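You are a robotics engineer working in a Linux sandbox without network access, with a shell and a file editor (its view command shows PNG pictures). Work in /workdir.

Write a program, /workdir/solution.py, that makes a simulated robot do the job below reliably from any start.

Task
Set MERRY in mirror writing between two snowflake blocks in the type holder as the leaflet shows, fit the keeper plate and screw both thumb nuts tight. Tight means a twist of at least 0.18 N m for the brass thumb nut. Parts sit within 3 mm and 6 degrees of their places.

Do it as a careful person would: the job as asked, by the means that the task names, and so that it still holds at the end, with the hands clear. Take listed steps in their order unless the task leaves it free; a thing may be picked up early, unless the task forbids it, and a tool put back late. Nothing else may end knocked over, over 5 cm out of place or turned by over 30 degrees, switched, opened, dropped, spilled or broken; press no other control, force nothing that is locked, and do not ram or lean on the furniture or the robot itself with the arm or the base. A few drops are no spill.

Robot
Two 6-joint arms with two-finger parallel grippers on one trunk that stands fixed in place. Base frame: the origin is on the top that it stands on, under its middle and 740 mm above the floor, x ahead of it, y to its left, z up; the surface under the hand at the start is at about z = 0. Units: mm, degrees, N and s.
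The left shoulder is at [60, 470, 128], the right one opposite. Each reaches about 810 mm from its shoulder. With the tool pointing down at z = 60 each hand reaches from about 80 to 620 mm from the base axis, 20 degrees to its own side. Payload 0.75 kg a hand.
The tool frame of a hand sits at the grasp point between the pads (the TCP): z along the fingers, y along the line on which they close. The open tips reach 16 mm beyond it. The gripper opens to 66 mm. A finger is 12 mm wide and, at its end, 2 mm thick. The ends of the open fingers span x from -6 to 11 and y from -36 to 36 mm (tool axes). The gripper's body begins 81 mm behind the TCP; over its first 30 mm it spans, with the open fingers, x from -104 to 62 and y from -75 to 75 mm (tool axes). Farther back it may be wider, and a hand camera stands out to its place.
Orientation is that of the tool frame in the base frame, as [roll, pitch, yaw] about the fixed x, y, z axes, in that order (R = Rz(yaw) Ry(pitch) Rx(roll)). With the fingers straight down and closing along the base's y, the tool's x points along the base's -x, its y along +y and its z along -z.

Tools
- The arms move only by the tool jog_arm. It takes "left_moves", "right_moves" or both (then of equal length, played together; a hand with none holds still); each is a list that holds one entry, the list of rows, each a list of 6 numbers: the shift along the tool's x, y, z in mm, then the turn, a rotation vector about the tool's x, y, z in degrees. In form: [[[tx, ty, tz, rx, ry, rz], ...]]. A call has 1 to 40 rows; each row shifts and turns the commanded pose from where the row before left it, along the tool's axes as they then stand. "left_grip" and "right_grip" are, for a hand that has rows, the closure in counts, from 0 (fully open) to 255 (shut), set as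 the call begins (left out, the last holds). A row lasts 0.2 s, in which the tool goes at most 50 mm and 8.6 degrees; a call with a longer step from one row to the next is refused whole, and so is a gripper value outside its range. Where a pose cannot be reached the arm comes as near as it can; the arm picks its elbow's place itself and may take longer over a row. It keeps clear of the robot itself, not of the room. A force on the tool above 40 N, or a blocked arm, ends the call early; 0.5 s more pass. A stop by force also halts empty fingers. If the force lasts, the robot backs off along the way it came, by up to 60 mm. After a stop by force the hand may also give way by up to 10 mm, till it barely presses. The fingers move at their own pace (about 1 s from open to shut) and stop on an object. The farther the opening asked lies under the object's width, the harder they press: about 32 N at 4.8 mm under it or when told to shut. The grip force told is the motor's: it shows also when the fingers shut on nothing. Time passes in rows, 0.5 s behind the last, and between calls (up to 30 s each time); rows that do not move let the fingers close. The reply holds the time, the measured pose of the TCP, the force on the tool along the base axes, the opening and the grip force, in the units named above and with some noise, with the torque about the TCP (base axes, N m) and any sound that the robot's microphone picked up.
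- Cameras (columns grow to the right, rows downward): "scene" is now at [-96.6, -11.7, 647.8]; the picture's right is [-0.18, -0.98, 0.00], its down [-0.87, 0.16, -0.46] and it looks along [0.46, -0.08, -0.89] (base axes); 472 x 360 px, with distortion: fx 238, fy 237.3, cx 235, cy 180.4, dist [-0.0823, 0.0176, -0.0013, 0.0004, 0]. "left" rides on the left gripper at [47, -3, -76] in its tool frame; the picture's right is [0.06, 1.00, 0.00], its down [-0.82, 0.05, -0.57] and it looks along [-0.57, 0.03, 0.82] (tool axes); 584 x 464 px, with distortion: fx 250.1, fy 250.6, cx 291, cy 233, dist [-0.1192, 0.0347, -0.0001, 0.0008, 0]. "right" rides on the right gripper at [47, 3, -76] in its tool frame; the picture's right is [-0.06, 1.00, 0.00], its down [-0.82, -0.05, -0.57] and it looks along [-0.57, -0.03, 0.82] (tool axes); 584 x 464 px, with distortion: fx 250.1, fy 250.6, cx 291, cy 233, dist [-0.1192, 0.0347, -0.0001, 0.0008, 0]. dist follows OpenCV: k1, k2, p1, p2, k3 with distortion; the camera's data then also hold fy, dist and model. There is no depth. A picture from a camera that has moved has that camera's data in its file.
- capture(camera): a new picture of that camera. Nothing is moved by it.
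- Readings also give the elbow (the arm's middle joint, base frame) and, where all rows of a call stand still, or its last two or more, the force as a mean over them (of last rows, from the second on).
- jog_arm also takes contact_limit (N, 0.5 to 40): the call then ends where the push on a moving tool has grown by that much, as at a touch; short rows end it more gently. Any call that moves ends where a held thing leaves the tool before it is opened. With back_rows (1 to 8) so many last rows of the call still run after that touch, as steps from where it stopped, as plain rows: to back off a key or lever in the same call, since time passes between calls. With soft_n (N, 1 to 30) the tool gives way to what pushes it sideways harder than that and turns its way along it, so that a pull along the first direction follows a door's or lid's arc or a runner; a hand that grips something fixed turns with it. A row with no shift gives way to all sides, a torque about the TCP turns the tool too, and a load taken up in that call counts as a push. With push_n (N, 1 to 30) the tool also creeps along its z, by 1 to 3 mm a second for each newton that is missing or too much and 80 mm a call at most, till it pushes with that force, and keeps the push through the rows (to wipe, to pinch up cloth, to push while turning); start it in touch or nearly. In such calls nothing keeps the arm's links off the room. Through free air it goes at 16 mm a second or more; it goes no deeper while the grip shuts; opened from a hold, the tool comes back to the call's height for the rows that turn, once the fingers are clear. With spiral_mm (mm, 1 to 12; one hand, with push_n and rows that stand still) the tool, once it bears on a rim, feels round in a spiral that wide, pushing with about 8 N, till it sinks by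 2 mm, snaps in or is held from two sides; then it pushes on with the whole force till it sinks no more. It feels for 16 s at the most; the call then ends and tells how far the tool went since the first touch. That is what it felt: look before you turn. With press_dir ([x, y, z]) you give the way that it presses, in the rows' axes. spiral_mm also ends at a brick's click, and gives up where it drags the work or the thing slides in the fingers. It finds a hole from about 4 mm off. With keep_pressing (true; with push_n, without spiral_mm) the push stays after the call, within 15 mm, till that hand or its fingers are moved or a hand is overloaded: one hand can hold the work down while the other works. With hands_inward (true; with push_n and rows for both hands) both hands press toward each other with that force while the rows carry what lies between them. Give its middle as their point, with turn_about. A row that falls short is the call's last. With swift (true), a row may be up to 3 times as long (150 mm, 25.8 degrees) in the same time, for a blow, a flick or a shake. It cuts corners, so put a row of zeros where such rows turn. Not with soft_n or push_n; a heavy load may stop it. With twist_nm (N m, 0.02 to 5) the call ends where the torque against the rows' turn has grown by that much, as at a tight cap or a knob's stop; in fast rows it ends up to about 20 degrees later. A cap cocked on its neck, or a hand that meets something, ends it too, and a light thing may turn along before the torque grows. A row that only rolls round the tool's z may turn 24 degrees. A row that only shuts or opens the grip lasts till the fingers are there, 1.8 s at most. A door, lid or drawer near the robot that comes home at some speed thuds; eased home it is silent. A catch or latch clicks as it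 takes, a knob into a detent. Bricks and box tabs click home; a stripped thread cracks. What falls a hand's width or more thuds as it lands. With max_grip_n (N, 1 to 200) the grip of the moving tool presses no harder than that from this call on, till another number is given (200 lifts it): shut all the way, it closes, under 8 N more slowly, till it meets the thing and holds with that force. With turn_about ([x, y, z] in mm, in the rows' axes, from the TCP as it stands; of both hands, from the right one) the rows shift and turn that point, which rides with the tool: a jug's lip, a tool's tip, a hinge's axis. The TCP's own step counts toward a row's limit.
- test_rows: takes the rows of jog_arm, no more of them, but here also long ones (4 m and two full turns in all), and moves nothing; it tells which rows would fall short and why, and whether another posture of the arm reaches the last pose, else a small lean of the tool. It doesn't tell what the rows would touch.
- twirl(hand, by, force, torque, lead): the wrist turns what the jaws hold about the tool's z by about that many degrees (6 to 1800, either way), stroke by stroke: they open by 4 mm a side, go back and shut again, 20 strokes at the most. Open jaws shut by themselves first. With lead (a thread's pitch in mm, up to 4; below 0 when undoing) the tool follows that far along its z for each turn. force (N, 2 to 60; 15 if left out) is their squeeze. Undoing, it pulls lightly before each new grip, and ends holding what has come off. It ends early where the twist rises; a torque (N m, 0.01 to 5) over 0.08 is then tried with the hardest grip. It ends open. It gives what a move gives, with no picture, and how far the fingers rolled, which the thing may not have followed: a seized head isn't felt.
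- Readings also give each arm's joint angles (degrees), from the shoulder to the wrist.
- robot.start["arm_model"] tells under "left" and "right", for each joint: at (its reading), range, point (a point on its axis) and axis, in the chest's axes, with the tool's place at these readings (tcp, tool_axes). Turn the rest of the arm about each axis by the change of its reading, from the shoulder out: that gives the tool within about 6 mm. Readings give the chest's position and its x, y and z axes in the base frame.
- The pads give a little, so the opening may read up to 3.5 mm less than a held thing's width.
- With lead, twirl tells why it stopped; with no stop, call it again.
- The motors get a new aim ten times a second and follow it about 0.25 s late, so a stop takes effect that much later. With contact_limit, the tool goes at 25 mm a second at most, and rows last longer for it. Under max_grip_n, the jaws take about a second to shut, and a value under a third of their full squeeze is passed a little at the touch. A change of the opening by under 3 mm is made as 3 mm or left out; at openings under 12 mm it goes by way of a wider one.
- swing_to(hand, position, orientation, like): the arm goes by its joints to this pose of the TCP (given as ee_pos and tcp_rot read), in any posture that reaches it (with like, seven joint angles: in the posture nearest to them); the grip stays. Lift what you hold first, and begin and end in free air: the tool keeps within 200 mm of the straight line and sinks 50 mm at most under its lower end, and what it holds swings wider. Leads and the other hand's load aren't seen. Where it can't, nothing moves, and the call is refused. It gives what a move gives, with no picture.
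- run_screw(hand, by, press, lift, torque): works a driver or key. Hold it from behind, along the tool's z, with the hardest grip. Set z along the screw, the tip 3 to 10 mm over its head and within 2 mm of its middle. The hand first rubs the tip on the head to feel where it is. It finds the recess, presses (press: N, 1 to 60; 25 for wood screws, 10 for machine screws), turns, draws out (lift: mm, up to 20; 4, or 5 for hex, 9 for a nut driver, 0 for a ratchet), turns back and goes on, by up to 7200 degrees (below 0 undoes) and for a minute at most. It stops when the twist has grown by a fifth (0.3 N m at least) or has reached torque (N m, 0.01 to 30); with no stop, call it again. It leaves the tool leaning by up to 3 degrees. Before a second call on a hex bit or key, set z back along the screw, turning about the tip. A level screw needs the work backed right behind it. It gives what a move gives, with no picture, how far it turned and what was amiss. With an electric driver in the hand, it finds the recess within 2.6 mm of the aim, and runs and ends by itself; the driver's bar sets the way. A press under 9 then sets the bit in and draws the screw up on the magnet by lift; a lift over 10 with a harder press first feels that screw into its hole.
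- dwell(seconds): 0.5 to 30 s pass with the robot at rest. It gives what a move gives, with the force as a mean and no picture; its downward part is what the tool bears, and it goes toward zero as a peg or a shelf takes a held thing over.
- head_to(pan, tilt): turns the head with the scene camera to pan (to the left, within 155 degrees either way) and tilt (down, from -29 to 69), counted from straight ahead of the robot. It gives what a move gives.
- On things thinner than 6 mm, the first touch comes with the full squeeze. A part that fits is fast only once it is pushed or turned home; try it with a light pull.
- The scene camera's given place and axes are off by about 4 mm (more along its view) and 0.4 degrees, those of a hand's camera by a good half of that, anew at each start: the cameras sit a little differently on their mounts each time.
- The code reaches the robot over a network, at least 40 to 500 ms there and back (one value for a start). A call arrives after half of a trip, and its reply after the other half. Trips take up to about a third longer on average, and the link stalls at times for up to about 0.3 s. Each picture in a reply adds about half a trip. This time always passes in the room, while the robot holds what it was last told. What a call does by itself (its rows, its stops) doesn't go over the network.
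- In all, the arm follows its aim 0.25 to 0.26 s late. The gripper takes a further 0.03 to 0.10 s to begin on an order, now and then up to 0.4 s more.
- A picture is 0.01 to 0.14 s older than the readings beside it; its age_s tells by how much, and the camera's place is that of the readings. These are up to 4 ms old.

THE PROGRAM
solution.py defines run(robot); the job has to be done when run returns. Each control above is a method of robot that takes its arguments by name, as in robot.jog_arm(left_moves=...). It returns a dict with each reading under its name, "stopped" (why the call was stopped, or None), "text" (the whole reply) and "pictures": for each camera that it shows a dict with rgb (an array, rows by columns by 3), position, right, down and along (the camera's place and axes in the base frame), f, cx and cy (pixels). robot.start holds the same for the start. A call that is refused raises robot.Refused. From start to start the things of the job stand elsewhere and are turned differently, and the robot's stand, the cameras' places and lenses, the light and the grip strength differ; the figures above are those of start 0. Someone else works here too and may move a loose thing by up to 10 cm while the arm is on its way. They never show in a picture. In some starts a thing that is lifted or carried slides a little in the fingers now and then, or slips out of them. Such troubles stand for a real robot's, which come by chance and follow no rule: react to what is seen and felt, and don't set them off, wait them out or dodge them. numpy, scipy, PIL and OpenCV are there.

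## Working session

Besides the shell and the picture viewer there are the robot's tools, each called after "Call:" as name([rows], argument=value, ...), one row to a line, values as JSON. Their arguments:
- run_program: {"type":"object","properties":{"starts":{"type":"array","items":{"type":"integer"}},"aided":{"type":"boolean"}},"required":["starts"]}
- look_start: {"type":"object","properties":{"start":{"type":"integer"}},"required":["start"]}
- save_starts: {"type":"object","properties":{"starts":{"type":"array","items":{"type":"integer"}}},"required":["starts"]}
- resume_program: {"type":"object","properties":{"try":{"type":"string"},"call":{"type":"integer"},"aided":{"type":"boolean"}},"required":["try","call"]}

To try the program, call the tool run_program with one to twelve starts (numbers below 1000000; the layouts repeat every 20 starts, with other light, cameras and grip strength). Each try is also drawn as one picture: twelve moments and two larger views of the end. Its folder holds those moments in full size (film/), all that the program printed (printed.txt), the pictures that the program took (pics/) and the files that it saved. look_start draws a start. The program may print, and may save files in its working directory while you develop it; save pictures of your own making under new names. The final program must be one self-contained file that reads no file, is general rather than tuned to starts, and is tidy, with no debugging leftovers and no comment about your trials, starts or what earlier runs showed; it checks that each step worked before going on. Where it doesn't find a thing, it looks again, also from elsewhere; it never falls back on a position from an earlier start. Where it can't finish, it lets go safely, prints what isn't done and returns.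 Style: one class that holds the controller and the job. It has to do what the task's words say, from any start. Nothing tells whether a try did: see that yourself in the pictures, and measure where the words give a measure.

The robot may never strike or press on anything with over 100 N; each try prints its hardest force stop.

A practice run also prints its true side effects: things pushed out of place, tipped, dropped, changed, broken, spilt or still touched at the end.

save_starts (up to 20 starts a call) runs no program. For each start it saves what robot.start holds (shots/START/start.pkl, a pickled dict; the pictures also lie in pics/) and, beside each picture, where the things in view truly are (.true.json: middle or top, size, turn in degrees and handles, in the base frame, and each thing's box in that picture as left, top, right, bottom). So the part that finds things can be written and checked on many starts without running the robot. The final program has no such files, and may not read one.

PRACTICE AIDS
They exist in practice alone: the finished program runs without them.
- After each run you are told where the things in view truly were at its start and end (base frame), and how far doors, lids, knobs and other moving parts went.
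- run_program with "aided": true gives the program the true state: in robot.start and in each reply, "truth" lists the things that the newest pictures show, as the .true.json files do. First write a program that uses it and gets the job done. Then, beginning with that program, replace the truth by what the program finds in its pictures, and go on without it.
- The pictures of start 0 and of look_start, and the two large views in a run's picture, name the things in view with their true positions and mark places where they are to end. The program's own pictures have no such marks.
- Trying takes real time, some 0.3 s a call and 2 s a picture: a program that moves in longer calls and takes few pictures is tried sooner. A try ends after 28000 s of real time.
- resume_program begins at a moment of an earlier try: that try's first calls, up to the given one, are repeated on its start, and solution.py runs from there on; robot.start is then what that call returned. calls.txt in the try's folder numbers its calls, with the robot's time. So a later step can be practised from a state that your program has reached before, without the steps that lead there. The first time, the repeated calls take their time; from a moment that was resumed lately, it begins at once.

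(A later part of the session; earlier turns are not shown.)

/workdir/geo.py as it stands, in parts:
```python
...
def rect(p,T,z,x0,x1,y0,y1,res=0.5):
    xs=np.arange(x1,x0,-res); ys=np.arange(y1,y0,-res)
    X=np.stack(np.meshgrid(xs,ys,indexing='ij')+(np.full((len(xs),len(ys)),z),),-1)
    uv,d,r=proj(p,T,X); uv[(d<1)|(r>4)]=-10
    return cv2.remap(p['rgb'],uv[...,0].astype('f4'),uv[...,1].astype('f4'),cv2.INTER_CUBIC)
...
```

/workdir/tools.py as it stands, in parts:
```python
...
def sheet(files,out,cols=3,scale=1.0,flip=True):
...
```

```bash
cd /workdir && ls && cat geo.py && cat kin.py && cat an5.py && cat tools.py
```

```text
an1.py
an2.py
an3.py
an4.py
an5.py
geo.py
kin.py
meas1.py
meas2.py
meas3.py
pics
runs
shots
solution.py
start0
tmp
tools.py
import numpy as np, cv2, pickle, json
from scipy.spatial.transform import Rotation as Rot
def camT(p):
    T=np.eye(4); R=np.c_[p['right'],p['down'],p['along']]; u,s,v=np.linalg.svd(R); T[:3,:3]=u@v; T[:3,3]=p['position']; return T
def proj(p,T,X):
    X=np.asarray(X,float); c=(X-T[:3,3])@T[:3,:3]
    x=c[...,0]/c[...,2]; y=c[...,1]/c[...,2]; k1,k2,p1,p2,k3=p['dist']; r=x*x+y*y
    g=1+r*(k1+r*(k2+r*k3))
    return np.stack([p['f']*(x*g+2*p1*x*y+p2*(r+2*x*x))+p['cx'],p['fy']*(y*g+p1*(r+2*y*y)+2*p2*x*y)+p['cy']],-1),c[...,2],r
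def rect(p,T,z,x0,x1,y0,y1,res=0.5):
    xs=np.arange(x1,x0,-res); ys=np.arange(y1,y0,-res)
    X=np.stack(np.meshgrid(xs,ys,indexing='ij')+(np.full((len(xs),len(ys)),z),),-1)
    uv,d,r=proj(p,T,X); uv[(d<1)|(r>4)]=-10
    return cv2.remap(p['rgb'],uv[...,0].astype('f4'),uv[...,1].astype('f4'),cv2.INTER_CUBIC)
from scipy import ndimage as ndi, optimize as opt
def rays(p,uv):
    K=np.array([[p['f'],0,p['cx']],[0,p['fy'],p['cy']],[0,0,1]])
    n=cv2.undistortPointsIter(np.asarray(uv,float).reshape(-1,1,2),K,np.asarray(p['dist'],float),None,None,(3,30,1e-9)).reshape(-1,2)
    return np.c_[n,np.ones(len(n))]
def hit(T,d,z):
    w=d@T[:3,:3].T; return T[:3,3]+w*((z-T[2,3])/w[:,2])[:,None]
def nudge(T,v):
    U=T.copy(); U[:3,:3]=Rot.from_rotvec(v[3:]).as_matrix()@T[:3,:3]; U[:3,3]+=v[:3]; return U
def matmask(p):
    f=cv2.GaussianBlur(p['rgb'].astype('f4'),(0,0),1.5)+4
    L=np.log(f); a=L[...,0]-L[...,1]; b=L[...,2]-L[...,1]
    return a,b,L.mean(2)
def tint(rgb,s=1.2):
    L=np.log(cv2.GaussianBlur(rgb.astype('f4'),(0,0),s)+4)
    return L[...,0]+0.6*L[...,2]-1.6*L[...,1], L.mean(2)
def mat_of(p):
    t,l=tint(p['rgb'])
    ok=l>np.log(26)
    lo=np.percentile(t[ok],3)
    lev=np.median(t[ok&(t<lo+0.07)])
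    m=(ok&(t<lev+0.06)).astype('u1')
    m=cv2.morphologyEx(m,cv2.MORPH_CLOSE,np.ones((3,3),'u1'))
    return cv2.morphologyEx(m,cv2.MORPH_OPEN,np.ones((5,5),'u1'))
def ridges(p,m,s=1.1):
    g=np.log(p['rgb'].astype('f4').mean(2)+8)
    D=lambda a,b: ndi.gaussian_filter(g,s,order=(b,a))
    gx,gy,xx,xy,yy=D(1,0),D(0,1),D(2,0),D(1,1),D(0,2)
    lam=(xx+yy)/2-np.hypot((xx-yy)/2,xy)
    th=0.5*np.arctan2(2*xy,xx-yy)+np.pi/2
    nx,ny=np.cos(th),np.sin(th)
    t=-(gx*nx+gy*ny)/np.minimum(lam,-1e-9)
    e=cv2.erode(m,np.ones((7,7),'u1'))>0
    st=-(xx+yy)
    noise=1.48*np.median(np.abs(st[e]))
    k=e&(np.abs(t*nx)<=.55)&(np.abs(t*ny)<=.55)&(st>1.8*noise)
    v,u=np.nonzero(k)
    return np.c_[u+(t*nx)[k],v+(t*ny)[k]],np.c_[nx[k],ny[k]],np.minimum(st[k]/noise,6)
def gridfit(p,T0,pitch=(20,20),org=None,verbose=False):
    m=mat_of(p); uv,n,w=ridges(p,m)
    d=rays(p,uv); d2=rays(p,uv+np.c_[-n[:,1],n[:,0]]); d3=rays(p,uv+n)
    X=hit(T0,d,8); t=hit(T0,d2,8)-X; s=hit(T0,d3,8)-X
    ax=(np.abs(t[:,0])>np.abs(t[:,1])).astype(int)
    i=np.arange(len(d))
    mmpp=np.abs(s[i,ax])
    k=(np.abs(t[i,ax])<0.45*np.abs(t[i,1-ax]))&(mmpp<2.2)&((d@T0[2,:3])<-0.2)
    d,ax,w,mmpp,X,uv=d[k],ax[k],w[k],mmpp[k],X[k],uv[k]; i=np.arange(len(d))
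    P=np.array(pitch,float)[ax]
    c=np.average(X,0,w/mmpp**2); dist=np.linalg.norm(X-c,axis=1)
    def coh(v,k):
        Y=hit(nudge(T0,[0,0,v[3],*np.radians(v[:3])]),d[k],8)
        z=w[k]*np.exp(2j*np.pi*Y[np.arange(len(Y)),ax[k]]/P[k])
        a,b=z[ax[k]==0].sum(),z[ax[k]==1].sum()
        return (abs(a)+abs(b))/w[k].sum(),np.angle([a,b])
    k=np.argsort(dist)[:max(300,len(d)//3)][::2]
    cand=[(a,b,c_,h) for a in(-4,-2,0,2,4) for b in(-4,-2,0,2,4) for c_ in(-5,-2.5,0,2.5,5) for h in(-8,0,8)]
    sc=[coh(v,k)[0] for v in cand]; best=None
    for j in np.argsort(sc)[::-1][:3]:
        v=np.array(cand[j],float)
        for kk in (k,np.argsort(dist)[:2*len(d)//3][::2],i[::2]):
            r=opt.minimize(lambda v:-coh(v,kk)[0],v,method='Nelder-Mead',options=dict(initial_simplex=v+np.vstack([np.zeros(4),np.diag([1,1,1,2.])]),xatol=.05,fatol=1e-3)); v=r.x
        if best is None or r.fun<best.fun: best=r
    v=best.x; q,ph=coh(v,i)
    T=nudge(T0,[0,0,v[3],*np.radians(v[:3])])
    T[:2,3]-=ph/2/np.pi*np.array(pitch)
    def res(v):
        Y=hit(nudge(T,v),d,8)[i,ax]
        return ((Y/P+.5)%1-.5)*P/mmpp*np.sqrt(w/4)
    r=opt.least_squares(res,np.zeros(6),loss='cauchy',f_scale=0.4,x_scale=[1,1,1,.01,.01,.01])
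    T=nudge(T,r.x)
    if verbose: print(len(d),round(q,2),np.median(np.abs(r.fun)).round(2),v.round(1))
    return T,m,(uv,d,ax,w,mmpp,r.fun)
import numpy as np
from scipy.spatial.transform import Rotation as Rot
def pose_of(r,h):
    T=np.eye(4); T[:3,:3]=Rot.from_euler('xyz',r[h+'_tcp_rot'],degrees=True).as_matrix(); T[:3,3]=r[h+'_ee_pos']; return T
def mk(p,yaw=0,tilt=0):
    R=Rot.from_euler('z',yaw,degrees=True).as_matrix()@np.diag([-1.,1,-1])@Rot.from_euler('y',tilt,degrees=True).as_matrix()
    T=np.eye(4);T[:3,:3]=R;T[:3,3]=p;return T
def rows(A,B,step=30,ang=7):
    rv=Rot.from_matrix(A[:3,:3].T@B[:3,:3]).as_rotvec()
    d=B[:3,3]-A[:3,3]
    n=int(max(1,np.ceil(np.linalg.norm(d)/step),np.ceil(np.degrees(np.linalg.norm(rv))/ang)))
    out=[]
    for i in range(n):
        R=A[:3,:3]@Rot.from_rotvec(rv*i/n).as_matrix()
        out.append([float(v) for v in list(R.T@d/n)+list(np.degrees(rv)/n)])
    return out
class Kin:
    def __init__(s,st,h):
        m=st['arm_model'][h]; k=[0,1,3,4,5,6]; s.k=k
        s.at=np.array(m['at'])[k]; s.ax=np.array(m['axis'])[k]; s.ax/=np.linalg.norm(s.ax,axis=1)[:,None]
        s.pt=np.array(m['point'])[k]+st['chest position']
        s.T=np.eye(4); u,_,v=np.linalg.svd(np.array(m['tool_axes']).T); s.T[:3,:3]=u@v; s.T[:3,3]=np.array(m['tcp'])+st['chest position']
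    def fk(s,q):
        M=np.eye(4); A=[];P=[]
        for a,p,d in zip(s.ax,s.pt,np.radians(q-s.at)):
            A.append(M[:3,:3]@a); P.append(M[:3,:3]@p+M[:3,3])
            E=np.eye(4); E[:3,:3]=Rot.from_rotvec(a*d).as_matrix(); E[:3,3]=p-E[:3,:3]@p; M=M@E
        T=M@s.T; A=np.array(A);P=np.array(P)
        return T,np.radians(np.vstack([np.cross(A,T[:3,3]-P).T,A.T]))
    def ik(s,T,q):
        q=np.array(q,float)
        if len(q)==7:q=q[s.k]
        for _ in range(30):
            U,J=s.fk(q); e=np.r_[T[:3,3]-U[:3,3],Rot.from_matrix(T[:3,:3]@U[:3,:3].T).as_rotvec()]
            d=np.linalg.solve(J,e); d*=min(1,15/np.abs(d).max()); q=q+d
            if np.abs(d).max()<1e-4:break
        return q
from geo import *; from kin import *; import tools
np.set_printoptions(suppress=True,linewidth=200)
def place(p,T,m):
    v,u=np.mgrid[4:464:6,4:584:6]; v=v.ravel();u=u.ravel()
    d=rays(p,np.c_[u,v]); g=p['rgb'].mean(2); lev=np.median(g[m>0])
    s=np.where(m[v,u]>0,1,np.where(g[v,u]>0.6*lev,-1,0))*((d@T[2,:3])<-0.2)
    A=hit(T,d,8);B=hit(T,d,19.4); best=[]
    for i in range(-2,3):
        for j in range(-2,3):
            o=np.array([i*20,j*20,0]); a=np.abs(A+o); b=np.abs(B+o)
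            on=(a[:,0]<145)&(a[:,1]<310)&~((a[:,0]<32)&(a[:,1]<135))&~((b[:,0]<32)&(b[:,1]<135))
            best.append(((s*on).sum(),i,j))
    best.sort(reverse=True); return best
D={}; RES=[]
for s in (2,5,8,12,13,14):
    st,log=pickle.load(open(f'runs/005_start{s}/log.pkl','rb'))
    b=[t for t in json.load(open(f'shots/{s}/pics/000_scene.true.json'))['things'] if 'holder' in t['name']][0]['centre']
    D[s]=[]
    for tag,h,T,r,c in log:
        if not c or h=='scene': continue
        p=c['pictures'][h]; Tr=camT(p); Tr[:2,3]-=b[:2]
        T0=Tr.copy(); T0[0,3]-=4.8
        Tt,m,(uv,d,ax,w,mmpp,res)=gridfit(p,T0); Tt[0,3]+=4.8
        bb=place(p,Tt,m); Tt[:2,3]+=np.array(bb[0][1:])*20
        X=hit(Tt,d,8); c_=X[np.arange(len(X)),ax]-np.array([4.8,0])[ax]
        k=(np.abs(res)<.6)&(mmpp<0.8); RES.append(np.c_[ax,np.round(c_/20),c_-np.round(c_/20)*20][k])
        M=np.linalg.inv(camT(p))@pose_of(r,h)
        D[s].append((tag,h,p,Tt,r,c['truth'],b))
        if s in(14,12): print(s,tag[:10],h,len(d),np.median(abs(res)).round(2),bb[0][0]-bb[1][0],((Tt@M)[:3,3]-(Tr@M)[:3,3]).round(1),np.degrees(Rot.from_matrix(Tt[:3,:3]@Tr[:3,:3].T).as_rotvec()).round(1),(np.array(r[h+'_ee_pos'])-T[:3,3]).round(1))
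pickle.dump(D,open('tmp/D.pkl','wb'))
R=np.vstack(RES)
for a in(0,1): print([(int(k),round(float(R[(R[:,0]==a)&(R[:,1]==k),2].mean()),2)) for k in np.unique(R[R[:,0]==a,1]) if ((R[:,0]==a)&(R[:,1]==k)).sum()>300])
import cv2,numpy as np,sys,glob
def sheet(files,out,cols=3,scale=1.0,flip=True):
    ims=[]
    for f in files:
        im=cv2.imread(f) if isinstance(f,str) else f
        if flip: im=im[::-1,::-1].copy()
        if scale!=1: im=cv2.resize(im,None,fx=scale,fy=scale,interpolation=cv2.INTER_CUBIC if scale>1 else cv2.INTER_AREA)
        if isinstance(f,str): cv2.putText(im,f.split('/')[-1],(5,15),0,0.5,(0,255,255),1)
        ims.append(im)
    H=max(i.shape[0] for i in ims);W=max(i.shape[1] for i in ims)
    ims=[cv2.copyMakeBorder(i,0,H-i.shape[0],0,W-i.shape[1],0) for i in ims]
    while len(ims)%cols: ims.append(np.zeros_like(ims[0]))
    cv2.imwrite(out,np.vstack([np.hstack(ims[i:i+cols]) for i in range(0,len(ims),cols)]))
if __name__=='__main__':
    sheet(sys.argv[4:],sys.argv[1],int(sys.argv[2]),float(sys.argv[3]))
def plot(series,W=420,H=300,title=''):
    im=np.full((H,W,3),255,'u1'); X=np.concatenate([s[0] for s in series]);Y=np.concatenate([s[1] for s in series])
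    x0,x1,y0,y1=X.min(),X.max()+1e-9,Y.min(),Y.max()+1e-9
    cols=[(255,0,0),(0,0,255),(0,150,0),(0,0,0),(200,0,200),(0,150,200)]
    for s,c in zip(series,cols):
        P=np.c_[20+(np.array(s[0])-x0)/(x1-x0)*(W-40),H-20-(np.array(s[1])-y0)/(y1-y0)*(H-45)].astype(int)
        cv2.polylines(im,[P],False,c,1,cv2.LINE_AA)
        for p in P: cv2.circle(im,tuple(map(int,p)),2,c,-1)
    cv2.putText(im,f'{title} x[{x0:.2f},{x1:.2f}] y[{y0:.2f},{y1:.2f}]',(4,14),0,0.42,(0,0,0),1,cv2.LINE_AA); return im
```

```bash
cd /workdir && cat solution.py && ls runs tmp && python3 -c "
import pickle
s=pickle.load(open('shots/0/start.pkl','rb'))
for k,v in s.items():
    if k!='pictures': print(k, v if k!='text' else '')
" && cat shots/0/pics/*scene.true.json | head -80
```

```text
import numpy as np, pickle, sys
import numpy as np
from scipy.spatial.transform import Rotation as Rot
def pose_of(r,h):
    T=np.eye(4); T[:3,:3]=Rot.from_euler('xyz',r[h+'_tcp_rot'],degrees=True).as_matrix(); T[:3,3]=r[h+'_ee_pos']; return T
def mk(p,yaw=0,tilt=0):
    R=Rot.from_euler('z',yaw,degrees=True).as_matrix()@np.diag([-1.,1,-1])@Rot.from_euler('y',tilt,degrees=True).as_matrix()
    T=np.eye(4);T[:3,:3]=R;T[:3,3]=p;return T
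def rows(A,B,step=30,ang=7):
    rv=Rot.from_matrix(A[:3,:3].T@B[:3,:3]).as_rotvec()
    d=B[:3,3]-A[:3,3]
    n=int(max(1,np.ceil(np.linalg.norm(d)/step),np.ceil(np.degrees(np.linalg.norm(rv))/ang)))
    out=[]
    for i in range(n):
        R=A[:3,:3]@Rot.from_rotvec(rv*i/n).as_matrix()
        out.append([float(v) for v in list(R.T@d/n)+list(np.degrees(rv)/n)])
    return out
class Kin:
    def __init__(s,st,h):
        m=st['arm_model'][h]; k=[0,1,3,4,5,6]; s.k=k
        s.at=np.array(m['at'])[k]; s.ax=np.array(m['axis'])[k]; s.ax/=np.linalg.norm(s.ax,axis=1)[:,None]
        s.pt=np.array(m['point'])[k]+st['chest position']
        s.T=np.eye(4); u,_,v=np.linalg.svd(np.array(m['tool_axes']).T); s.T[:3,:3]=u@v; s.T[:3,3]=np.array(m['tcp'])+st['chest position']
    def fk(s,q):
        M=np.eye(4); A=[];P=[]
        for a,p,d in zip(s.ax,s.pt,np.radians(q-s.at)):
            A.append(M[:3,:3]@a); P.append(M[:3,:3]@p+M[:3,3])
            E=np.eye(4); E[:3,:3]=Rot.from_rotvec(a*d).as_matrix(); E[:3,3]=p-E[:3,:3]@p; M=M@E
        T=M@s.T; A=np.array(A);P=np.array(P)
        return T,np.radians(np.vstack([np.cross(A,T[:3,3]-P).T,A.T]))
    def ik(s,T,q):
        q=np.array(q,float)
        if len(q)==7:q=q[s.k]
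        for _ in range(30):
            U,J=s.fk(q); e=np.r_[T[:3,3]-U[:3,3],Rot.from_matrix(T[:3,:3]@U[:3,:3].T).as_rotvec()]
            d=np.linalg.solve(J,e); d*=min(1,15/np.abs(d).max()); q=q+d
            if np.abs(d).max()<1e-4:break
        return q
def run(robot):
    log=[]; st=robot.start
    cmd={h:pose_of(st,h) for h in('left','right')}
    truth=st['truth']
    def go(h,T,pic=False,**kw):
        r=robot.jog_arm(**{h+'_moves':[rows(cmd[h],T)]},**kw); cmd[h]=T
        log.append((pic,h,T,r,robot.capture(camera=h) if pic else None)); return r
    bx,by,_=[t for t in truth if 'holder' in t['name']][0]['centre']
    go('right',mk([330,-420,220],0,0))
    go('left',mk([330,420,220],0,0))
    r=robot.head_to(pan=0,tilt=62); log.append(('scene','scene',None,r,robot.capture(camera='scene')))
    h='left'
    go(h,mk([bx,by+230,150],0,25),'survey')
    go(h,mk([bx,by+280,150],90,25),'survey90')
    for t in truth:
        if 'block' in t['name']:
            a=(t['yaw']+90+90)%180-90
            go(h,mk([t['centre'][0],t['centre'][1],70 if abs(a)<40 else 100],90+a,20),t['name'])
    go(h,mk([bx,by+60,90],90,20),'holder')
    go(h,mk([bx,by-66,70],90,20),'holder')
    for a in (90,0,-90): go(h,mk([bx,by+111,90],a,0),'stud')
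    go(h,mk([330,420,220],0,0))
    h='right'
    go(h,mk([bx-20,by-215,150],0,20),'nuts')
    for t in truth:
        if 'nut' in t['name']: go(h,mk([t['centre'][0],t['centre'][1],55],0,0),'nut')
    go(h,mk([bx+60,by-100,120],-90,10))
    go(h,mk([bx+105,by-40,100],-90,10),'plate')
    go(h,mk([bx+105,by-40,55],-90,10),'plate')
    go(h,mk([bx,by,80],-90,10),'holder')
    for a in (-90,0,90): go(h,mk([bx,by-111,90],a,0),'stud')
    pickle.dump((st,log),open('log.pkl','wb'))
runs:
002_start1
003_start0
004_start0
004_start1
004_start11
005_start12
005_start13
005_start14
005_start2
005_start5
005_start8

tmp:
D.pkl
V.pkl
a.png
b.png
r0.png
scenes0.png
scenes1.png
stopped None
text 
time 0.0
left_ee_pos [281.5, 215.6, 301.1]
left_tcp_rot [179.6, -0.3, 179.9]
left_force [-1.0, -0.6, 0.1]
left_wrist_torque [-0.02, 0.01, 0.01]
left_finger_gap 65.9
left_grasp_force 0.1
left_joint angles [49.0, -2.3, 0.0, 78.7, 0.0, 104.1, 48.8]
left_elbow [91.0, 433.9, 430.1]
right_ee_pos [345.3, -78.6, 217.7]
right_tcp_rot [-179.2, -0.5, 180.0]
right_force [-0.2, 0.5, -0.3]
right_wrist_torque [0.03, -0.05, 0.02]
right_finger_gap 65.9
right_grasp_force 0.1
right_joint angles [53.9, 27.7, 0.0, 52.4, 0.0, 100.8, 53.8]
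right_elbow [172.9, -314.9, 365.9]
chest position [0.2, 0.0, 127.9]
chest axes [[1.0, 0.0, 0.0], [0.0, 1.0, 0.0], [0.0, 0.0, 1.0]]
head pan, tilt [-10.4, 62.4]
arm_model {'left': {'at': [48.95, -2.28, 0.0, 78.67, 0.01, 104.15, 48.84], 'range': [[-175.0, 175.0], [-104.0, 70.0], [0.0, 0.0], [2.0, 178.0], [-175.0, 175.0], [-105.0, 126.0], [-175.0, 175.0]], 'point': [[60.0, 470.0, -48.0], [60.0, 470.0, 0.0], [60.0, 470.0, 0.0], [91.2, 434.1, 302.2], [218.9, 287.5, 349.2], [282.7, 214.2, 372.8], [282.1, 215.0, 268.0]], 'axis': [[0.0, 0.0, -1.0], [0.7541, 0.6567, 0.0], [0.0, 0.0, 0.0], [0.7541, 0.6567, 0.0], [-0.6383, 0.7329, -0.2354], [0.7542, 0.6567, -0.0002], [0.0063, -0.0069, 1.0]], 'slides': [False, False, False, False, False, False, False], 'tcp': [281.5, 215.6, 173.1], 'tool_axes': [[-1.0, 0.0012, 0.0055], [0.0012, 1.0, 0.0069], [-0.0055, 0.0069, -1.0]]}, 'right': {'at': [53.89, 27.69, 0.0, 52.44, 0.01, 100.83, 53.8], 'range': [[-175.0, 175.0], [-104.0, 70.0], [0.0, 0.0], [2.0, 178.0], [-175.0, 175.0], [-105.0, 126.0], [-175.0, 175.0]], 'point': [[60.0, -470.0, -48.0], [60.0, -470.0, 0.0], [60.0, -470.0, 0.0], [173.2, -314.8, 238.0], [289.3, -155.6, 272.3], [347.4, -76.0, 289.5], [346.3, -77.4, 184.8]], 'axis': [[0.0, 0.0, 1.0], [-0.8079, 0.5893, 0.0], [0.0, 0.0, 0.0], [-0.8079, 0.5893, 0.0], [0.5806, 0.7959, 0.1716], [-0.8079, 0.5893, 0.0002], [-0.01, -0.0133, -0.9999]], 'slides': [False, False, False, False, False, False, False], 'tcp': [345.5, -78.7, 89.8], 'tool_axes': [[-1.0, -0.0007, 0.0092], [-0.0009, 0.9999, -0.0133], [-0.0092, -0.0133, -0.9999]]}}
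{"time_s": 0.0, "things": [{"name": "snowflake type block", "centre": [283.0, 135.0, 20.0], "size": [22.0, 30.0, 23.0], "yaw": -105.0, "tilt": 0, "foot_top_z": [8.0, 31.0], "box": [158, 171, 169, 181]}, {"name": "letter m type block", "centre": [164.0, 200.0, 20.0], "size": [22.0, 30.0, 23.0], "yaw": -90.0, "tilt": 0, "foot_top_z": [8.0, 31.0], "box": [136, 210, 146, 224]}, {"name": "letter e type block", "centre": [350.0, 200.0, 20.0], "size": [22.0, 30.0, 23.0], "yaw": -90.0, "tilt": 0, "foot_top_z": [8.0, 31.0], "box": [137, 155, 146, 166]}, {"name": "letter r type block", "centre": [181.0, 101.0, 20.0], "size": [22.0, 30.0, 23.0], "yaw": -117.0, "tilt": 0, "foot_top_z": [8.0, 31.0], "box": [171, 199, 183, 212]}, {"name": "letter r type block", "centre": [350.0, 148.0, 20.0], "size": [22.0, 30.0, 23.0], "yaw": -90.0, "tilt": 0, "foot_top_z": [8.0, 31.0], "box": [154, 153, 163, 163]}, {"name": "letter y type block", "centre": [226.0, 200.0, 20.0], "size": [22.0, 30.0, 23.0], "yaw": -90.0, "tilt": 0, "foot_top_z": [8.0, 31.0], "box": [137, 191, 146, 202]}, {"name": "snowflake type block", "centre": [164.0, 148.0, 20.0], "size": [22.0, 30.0, 23.0], "yaw": -90.0, "tilt": 0, "foot_top_z": [8.0, 31.0], "box": [155, 208, 166, 220]}, {"name": "keeper plate", "centre": [355.0, -100.0, 23.0], "size": [256.0, 48.0, 5.0], "yaw": -90.0, "tilt": 0, "foot_top_z": [20.0, 25.0], "box": [196, 132, 277, 156]}, {"name": "brass thumb nut", "centre": [280.0, -275.0, 16.0], "size": [28.0, 28.0, 15.0], "yaw": -90.0, "tilt": 0, "foot_top_z": [8.0, 23.0], "box": [291, 152, 301, 161]}, {"name": "brass thumb nut", "centre": [223.0, -258.0, 16.0], "size": [28.0, 28.0, 15.0], "yaw": -101.0, "tilt": 0, "foot_top_z": [8.0, 23.0], "box": [291, 168, 301, 178]}, {"name": "leaflet", "centre": [531.0, -83.0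, 133.0], "size": [420.0, 193.0, 265.0], "yaw": -91.0, "tilt": 0, "foot_top_z": [0.0, 265.0], "box": [139, 22, 291, 137]}, {"name": "iron type holder", "centre": [250.0, -60.0, 26.0], "size": [270.0, 64.0, 36.0], "yaw": -90.0, "tilt": 0, "foot_top_z": [8.0, 44.0], "box": [183, 160, 276, 193]}, {"name": "type project board", "centre": [250.0, -60.0, 10.0], "size": [620.0, 290.0, 20.0], "yaw": -90.0, "tilt": 0, "foot_top_z": [0.0, 20.0], "box": [124, 127, 343, 242]}, {"name": "letter n type block", "centre": [288.0, 200.0, 20.0], "size": [22.0, 30.0, 23.0], "yaw": -90.0, "tilt": 0, "foot_top_z": [8.0, 31.0], "box": [137, 172, 146, 184]}, {"name": "letter l type block", "centre": [226.0, 148.0, 20.0], "size": [22.0, 30.0, 23.0], "yaw": -90.0, "tilt": 0, "foot_top_z": [8.0, 31.0], "box": [155, 187, 165, 200]}]}
```

View /workdir/start0/pics/000_scene.png

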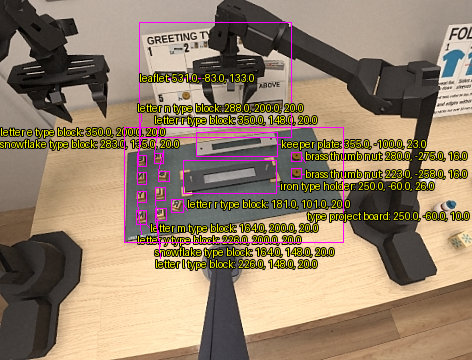

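```bash
cd /workdir && ls runs/005_start8/pics | head -50 && python3 -c "
import pickle,tools,cv2
D=pickle.load(open('tmp/D.pkl','rb'))
for s in D: print(s,[(i,d[0][:8]) for i,d in enumerate(D[s])])
tools.sheet([cv2.cvtColor(D[8][i][2]['rgb'],cv2.COLOR_RGB2BGR) for i in (0,1,2,3,11,12,13,17,18)],'tmp/a.png',3,1.0)
"
```

```text
000_left.json
000_left.png
000_right.json
000_right.png
000_scene.json
000_scene.png
005_scene.json
005_scene.png
007_left.json
007_left.png
010_left.json
010_left.png
012_left.json
012_left.png
014_left.json
014_left.png
017_left.json
017_left.png
019_left.json
019_left.png
021_left.json
021_left.png
024_left.json
024_left.png
027_left.json
027_left.png
029_left.json
029_left.png
032_left.json
032_left.png
034_left.json
034_left.png
036_left.json
036_left.png
039_left.json
039_left.png
041_left.json
041_left.png
044_left.json
044_left.png
048_right.json
048_right.png
050_right.json
050_right.png
052_right.json
052_right.png
056_right.json
056_right.png
058_right.json
058_right.png
2 [(0, 'survey'), (1, 'survey90'), (2, 'snowflak'), (3, 'letter m'), (4, 'letter e'), (5, 'letter r'), (6, 'letter r'), (7, 'letter y'), (8, 'snowflak'), (9, 'letter n'), (10, 'letter l'), (11, 'holder'), (12, 'holder'), (13, 'stud'), (14, 'stud'), (15, 'stud'), (16, 'nuts'), (17, 'nut'), (18, 'nut'), (19, 'plate'), (20, 'plate'), (21, 'holder'), (22, 'stud'), (23, 'stud'), (24, 'stud')]
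5 [(0, 'survey'), (1, 'survey90'), (2, 'snowflak'), (3, 'letter m'), (4, 'letter e'), (5, 'letter r'), (6, 'letter r'), (7, 'letter y'), (8, 'snowflak'), (9, 'letter n'), (10, 'letter l'), (11, 'holder'), (12, 'holder'), (13, 'stud'), (14, 'stud'), (15, 'stud'), (16, 'nuts'), (17, 'nut'), (18, 'nut'), (19, 'plate'), (20, 'plate'), (21, 'holder'), (22, 'stud'), (23, 'stud'), (24, 'stud')]
8 [(0, 'survey'), (1, 'survey90'), (2, 'snowflak'), (3, 'letter m'), (4, 'letter e'), (5, 'letter r'), (6, 'letter r'), (7, 'letter y'), (8, 'snowflak'), (9, 'letter n'), (10, 'letter l'), (11, 'holder'), (12, 'holder'), (13, 'stud'), (14, 'stud'), (15, 'stud'), (16, 'nuts'), (17, 'nut'), (18, 'nut'), (19, 'plate'), (20, 'plate'), (21, 'holder'), (22, 'stud'), (23, 'stud'), (24, 'stud')]
12 [(0, 'survey'), (1, 'survey90'), (2, 'snowflak'), (3, 'letter m'), (4, 'letter e'), (5, 'letter r'), (6, 'letter r'), (7, 'letter y'), (8, 'snowflak'), (9, 'letter n'), (10, 'letter l'), (11, 'holder'), (12, 'holder'), (13, 'stud'), (14, 'stud'), (15, 'stud'), (16, 'nuts'), (17, 'nut'), (18, 'nut'), (19, 'plate'), (20, 'plate'), (21, 'holder'), (22, 'stud'), (23, 'stud'), (24, 'stud')]
13 [(0, 'survey'), (1, 'survey90'), (2, 'snowflak'), (3, 'letter m'), (4, 'letter e'), (5, 'letter r'), (6, 'letter r'), (7, 'letter y'), (8, 'snowflak'), (9, 'letter n'), (10, 'letter l'), (11, 'holder'), (12, 'holder'), (13, 'stud'), (14, 'stud'), (15, 'stud'), (16, 'nuts'), (17, 'nut'), (18, 'nut'), (19, 'plate'), (20, 'plate'), (21, 'holder'), (22, 'stud'), (23, 'stud'), (24, 'stud')]
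14 [(0, 'survey'), (1, 'survey90'), (2, 'snowflak'), (3, 'letter m'), (4, 'letter e'), (5, 'letter r'), (6, 'letter r'), (7, 'letter y'), (8, 'snowflak'), (9, 'letter l'), (10, 'letter n'), (11, 'holder'), (12, 'holder'), (13, 'stud'), (14, 'stud'), (15, 'stud'), (16, 'nuts'), (17, 'nut'), (18, 'nut'), (19, 'plate'), (20, 'plate'), (21, 'holder'), (22, 'stud'), (23, 'stud'), (24, 'stud')]
```

View /workdir/tmp/a.png

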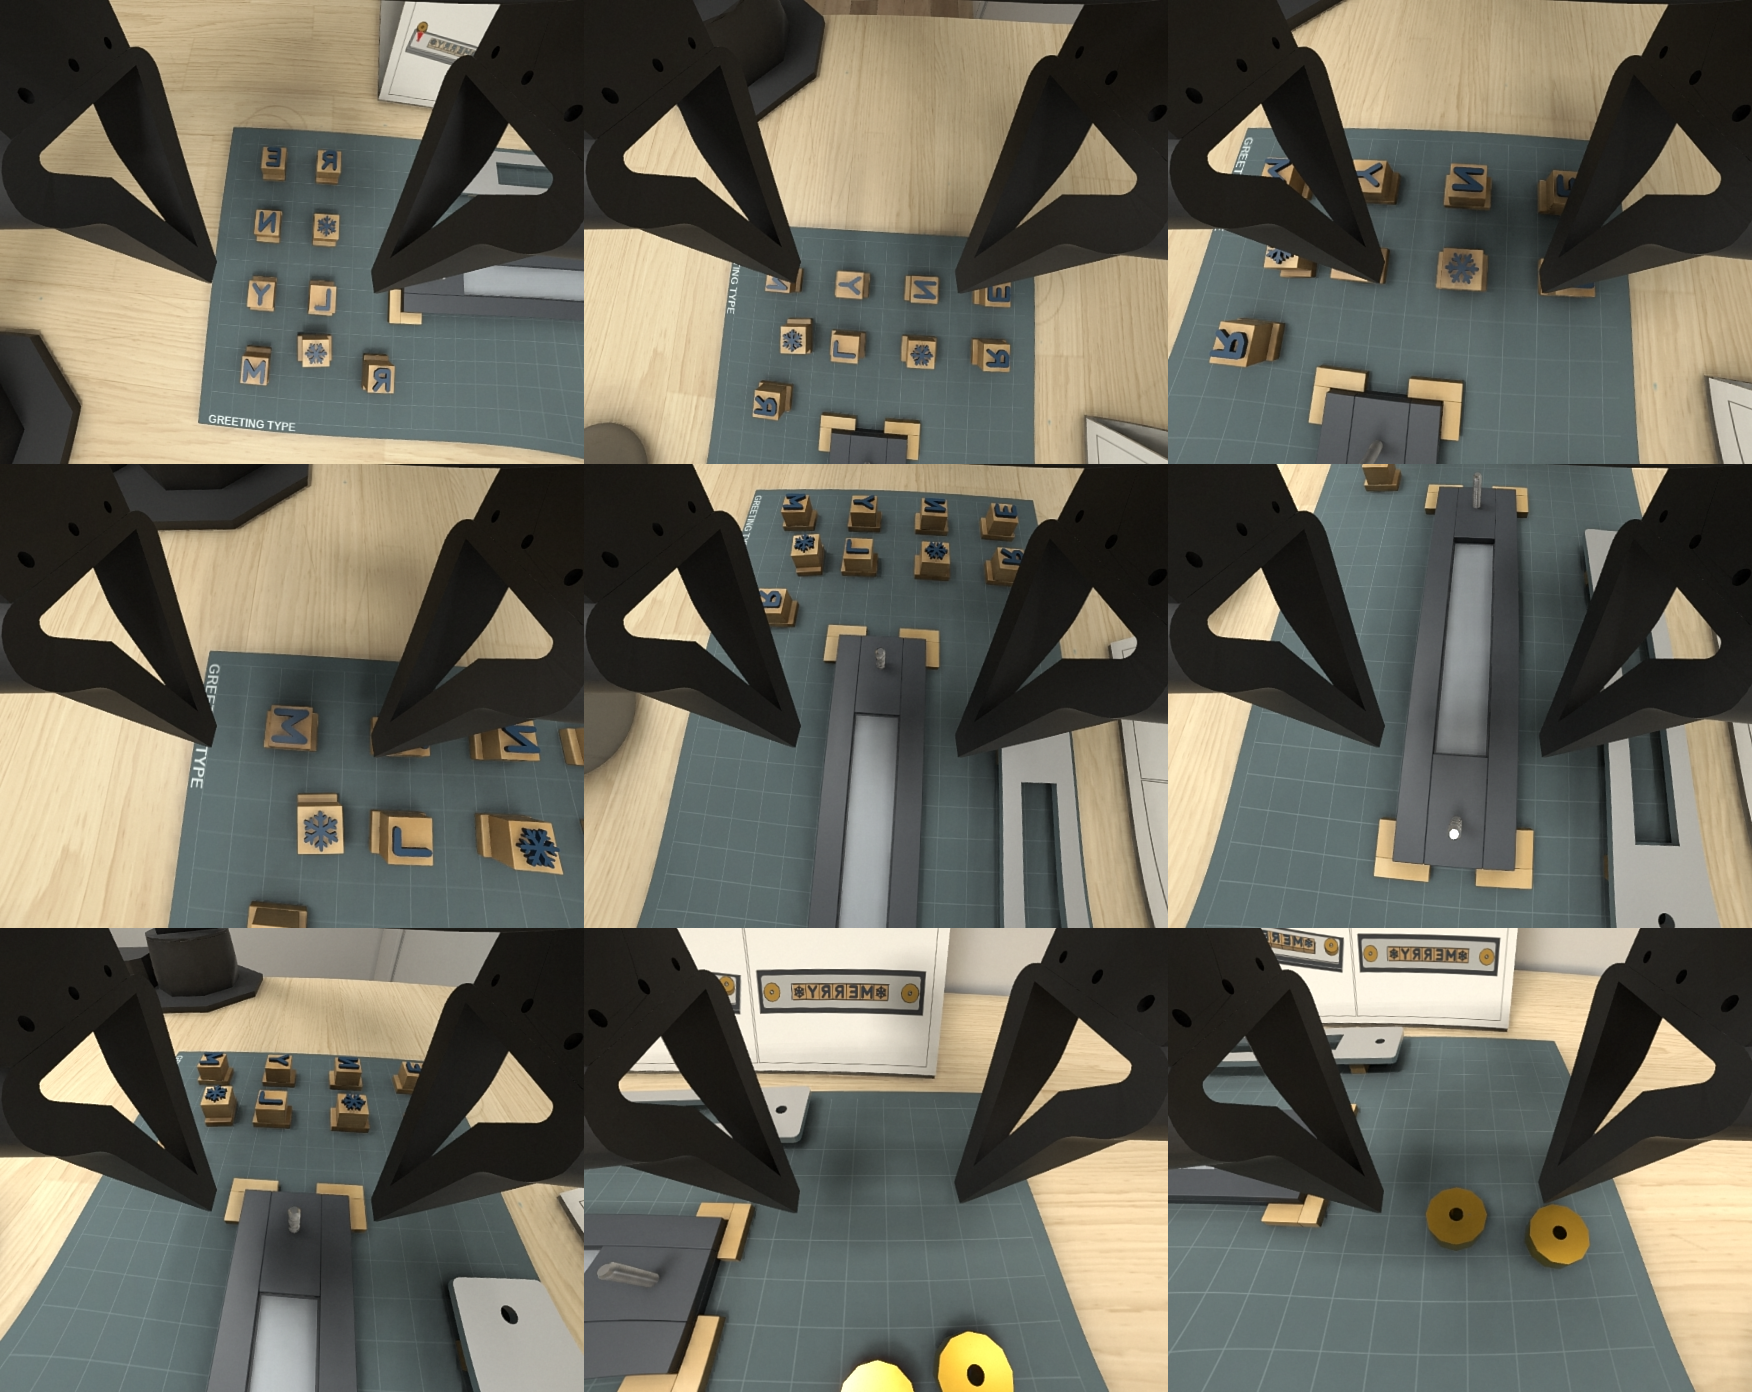

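```bash
cd /workdir && cat > g1.py <<'E'
from geo import *; import tools
D=pickle.load(open('tmp/D.pkl','rb'))
for s in (8,2):
  ims=[]
  for tag,h,p,T,r,truth,b in D[s][2:11]:
    tt=[t for t in truth if t['name']==tag]
    c=T[:3,3]
    t=min(tt,key=lambda t:np.hypot(t['centre'][0]-r['left_ee_pos'][0],t['centre'][1]-r['left_ee_pos'][1]))
    x,y=np.array(t['centre'][:2])-b[:2]
    print(s,tag,x,y,t['yaw'],(c-[x,y,31]).round(0))
    im=rect(p,T,31,x-17,x+17,y-17,y+17,0.1)
    ims.append(cv2.cvtColor(im,cv2.COLOR_RGB2BGR))
  tools.sheet(ims,f'tmp/g{s}.png',5,1,False)
a=cv2.imread('tmp/g8.png');b=cv2.imread('tmp/g2.png');cv2.imwrite('tmp/a.png',np.vstack([a,b]))
E
python3 g1.py
```

```text
8 snowflake type block 38.0 208.0 -90.0 [  3. -14. 133.]
8 letter m type block -86.0 260.0 -90.0 [  5. -18. 126.]
8 letter e type block 100.0 260.0 -90.0 [  2. -14. 131.]
8 letter r type block -86.0 156.0 -90.0 [  4. -13. 125.]
8 letter r type block 100.0 208.0 -90.0 [  1. -17. 132.]
8 letter y type block -24.0 260.0 -90.0 [  5. -16. 125.]
8 snowflake type block -68.0 211.0 -175.0 [-17.  -1. 160.]
8 letter n type block 38.0 260.0 -90.0 [  4. -17. 125.]
8 letter l type block -24.0 208.0 -90.0 [  4. -14. 124.]
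2 snowflake type block 41.0 218.0 -131.0 [ -4. -11. 166.]
2 letter m type block -74.0 274.0 123.0 [ 33. -17. 126.]
2 letter e type block 100.0 260.0 -90.0 [ 15. -49. 137.]
2 letter r type block -86.0 156.0 -90.0 [  7. -19. 124.]
2 letter r type block 100.0 208.0 -90.0 [  9. -46. 138.]
2 letter y type block -24.0 260.0 -90.0 [ 22. -30. 128.]
2 snowflake type block -72.0 202.0 17.0 [-10.  -7. 169.]
2 letter n type block 38.0 260.0 -90.0 [ 19. -41. 129.]
2 letter l type block -24.0 208.0 -90.0 [ 13. -29. 127.]
```

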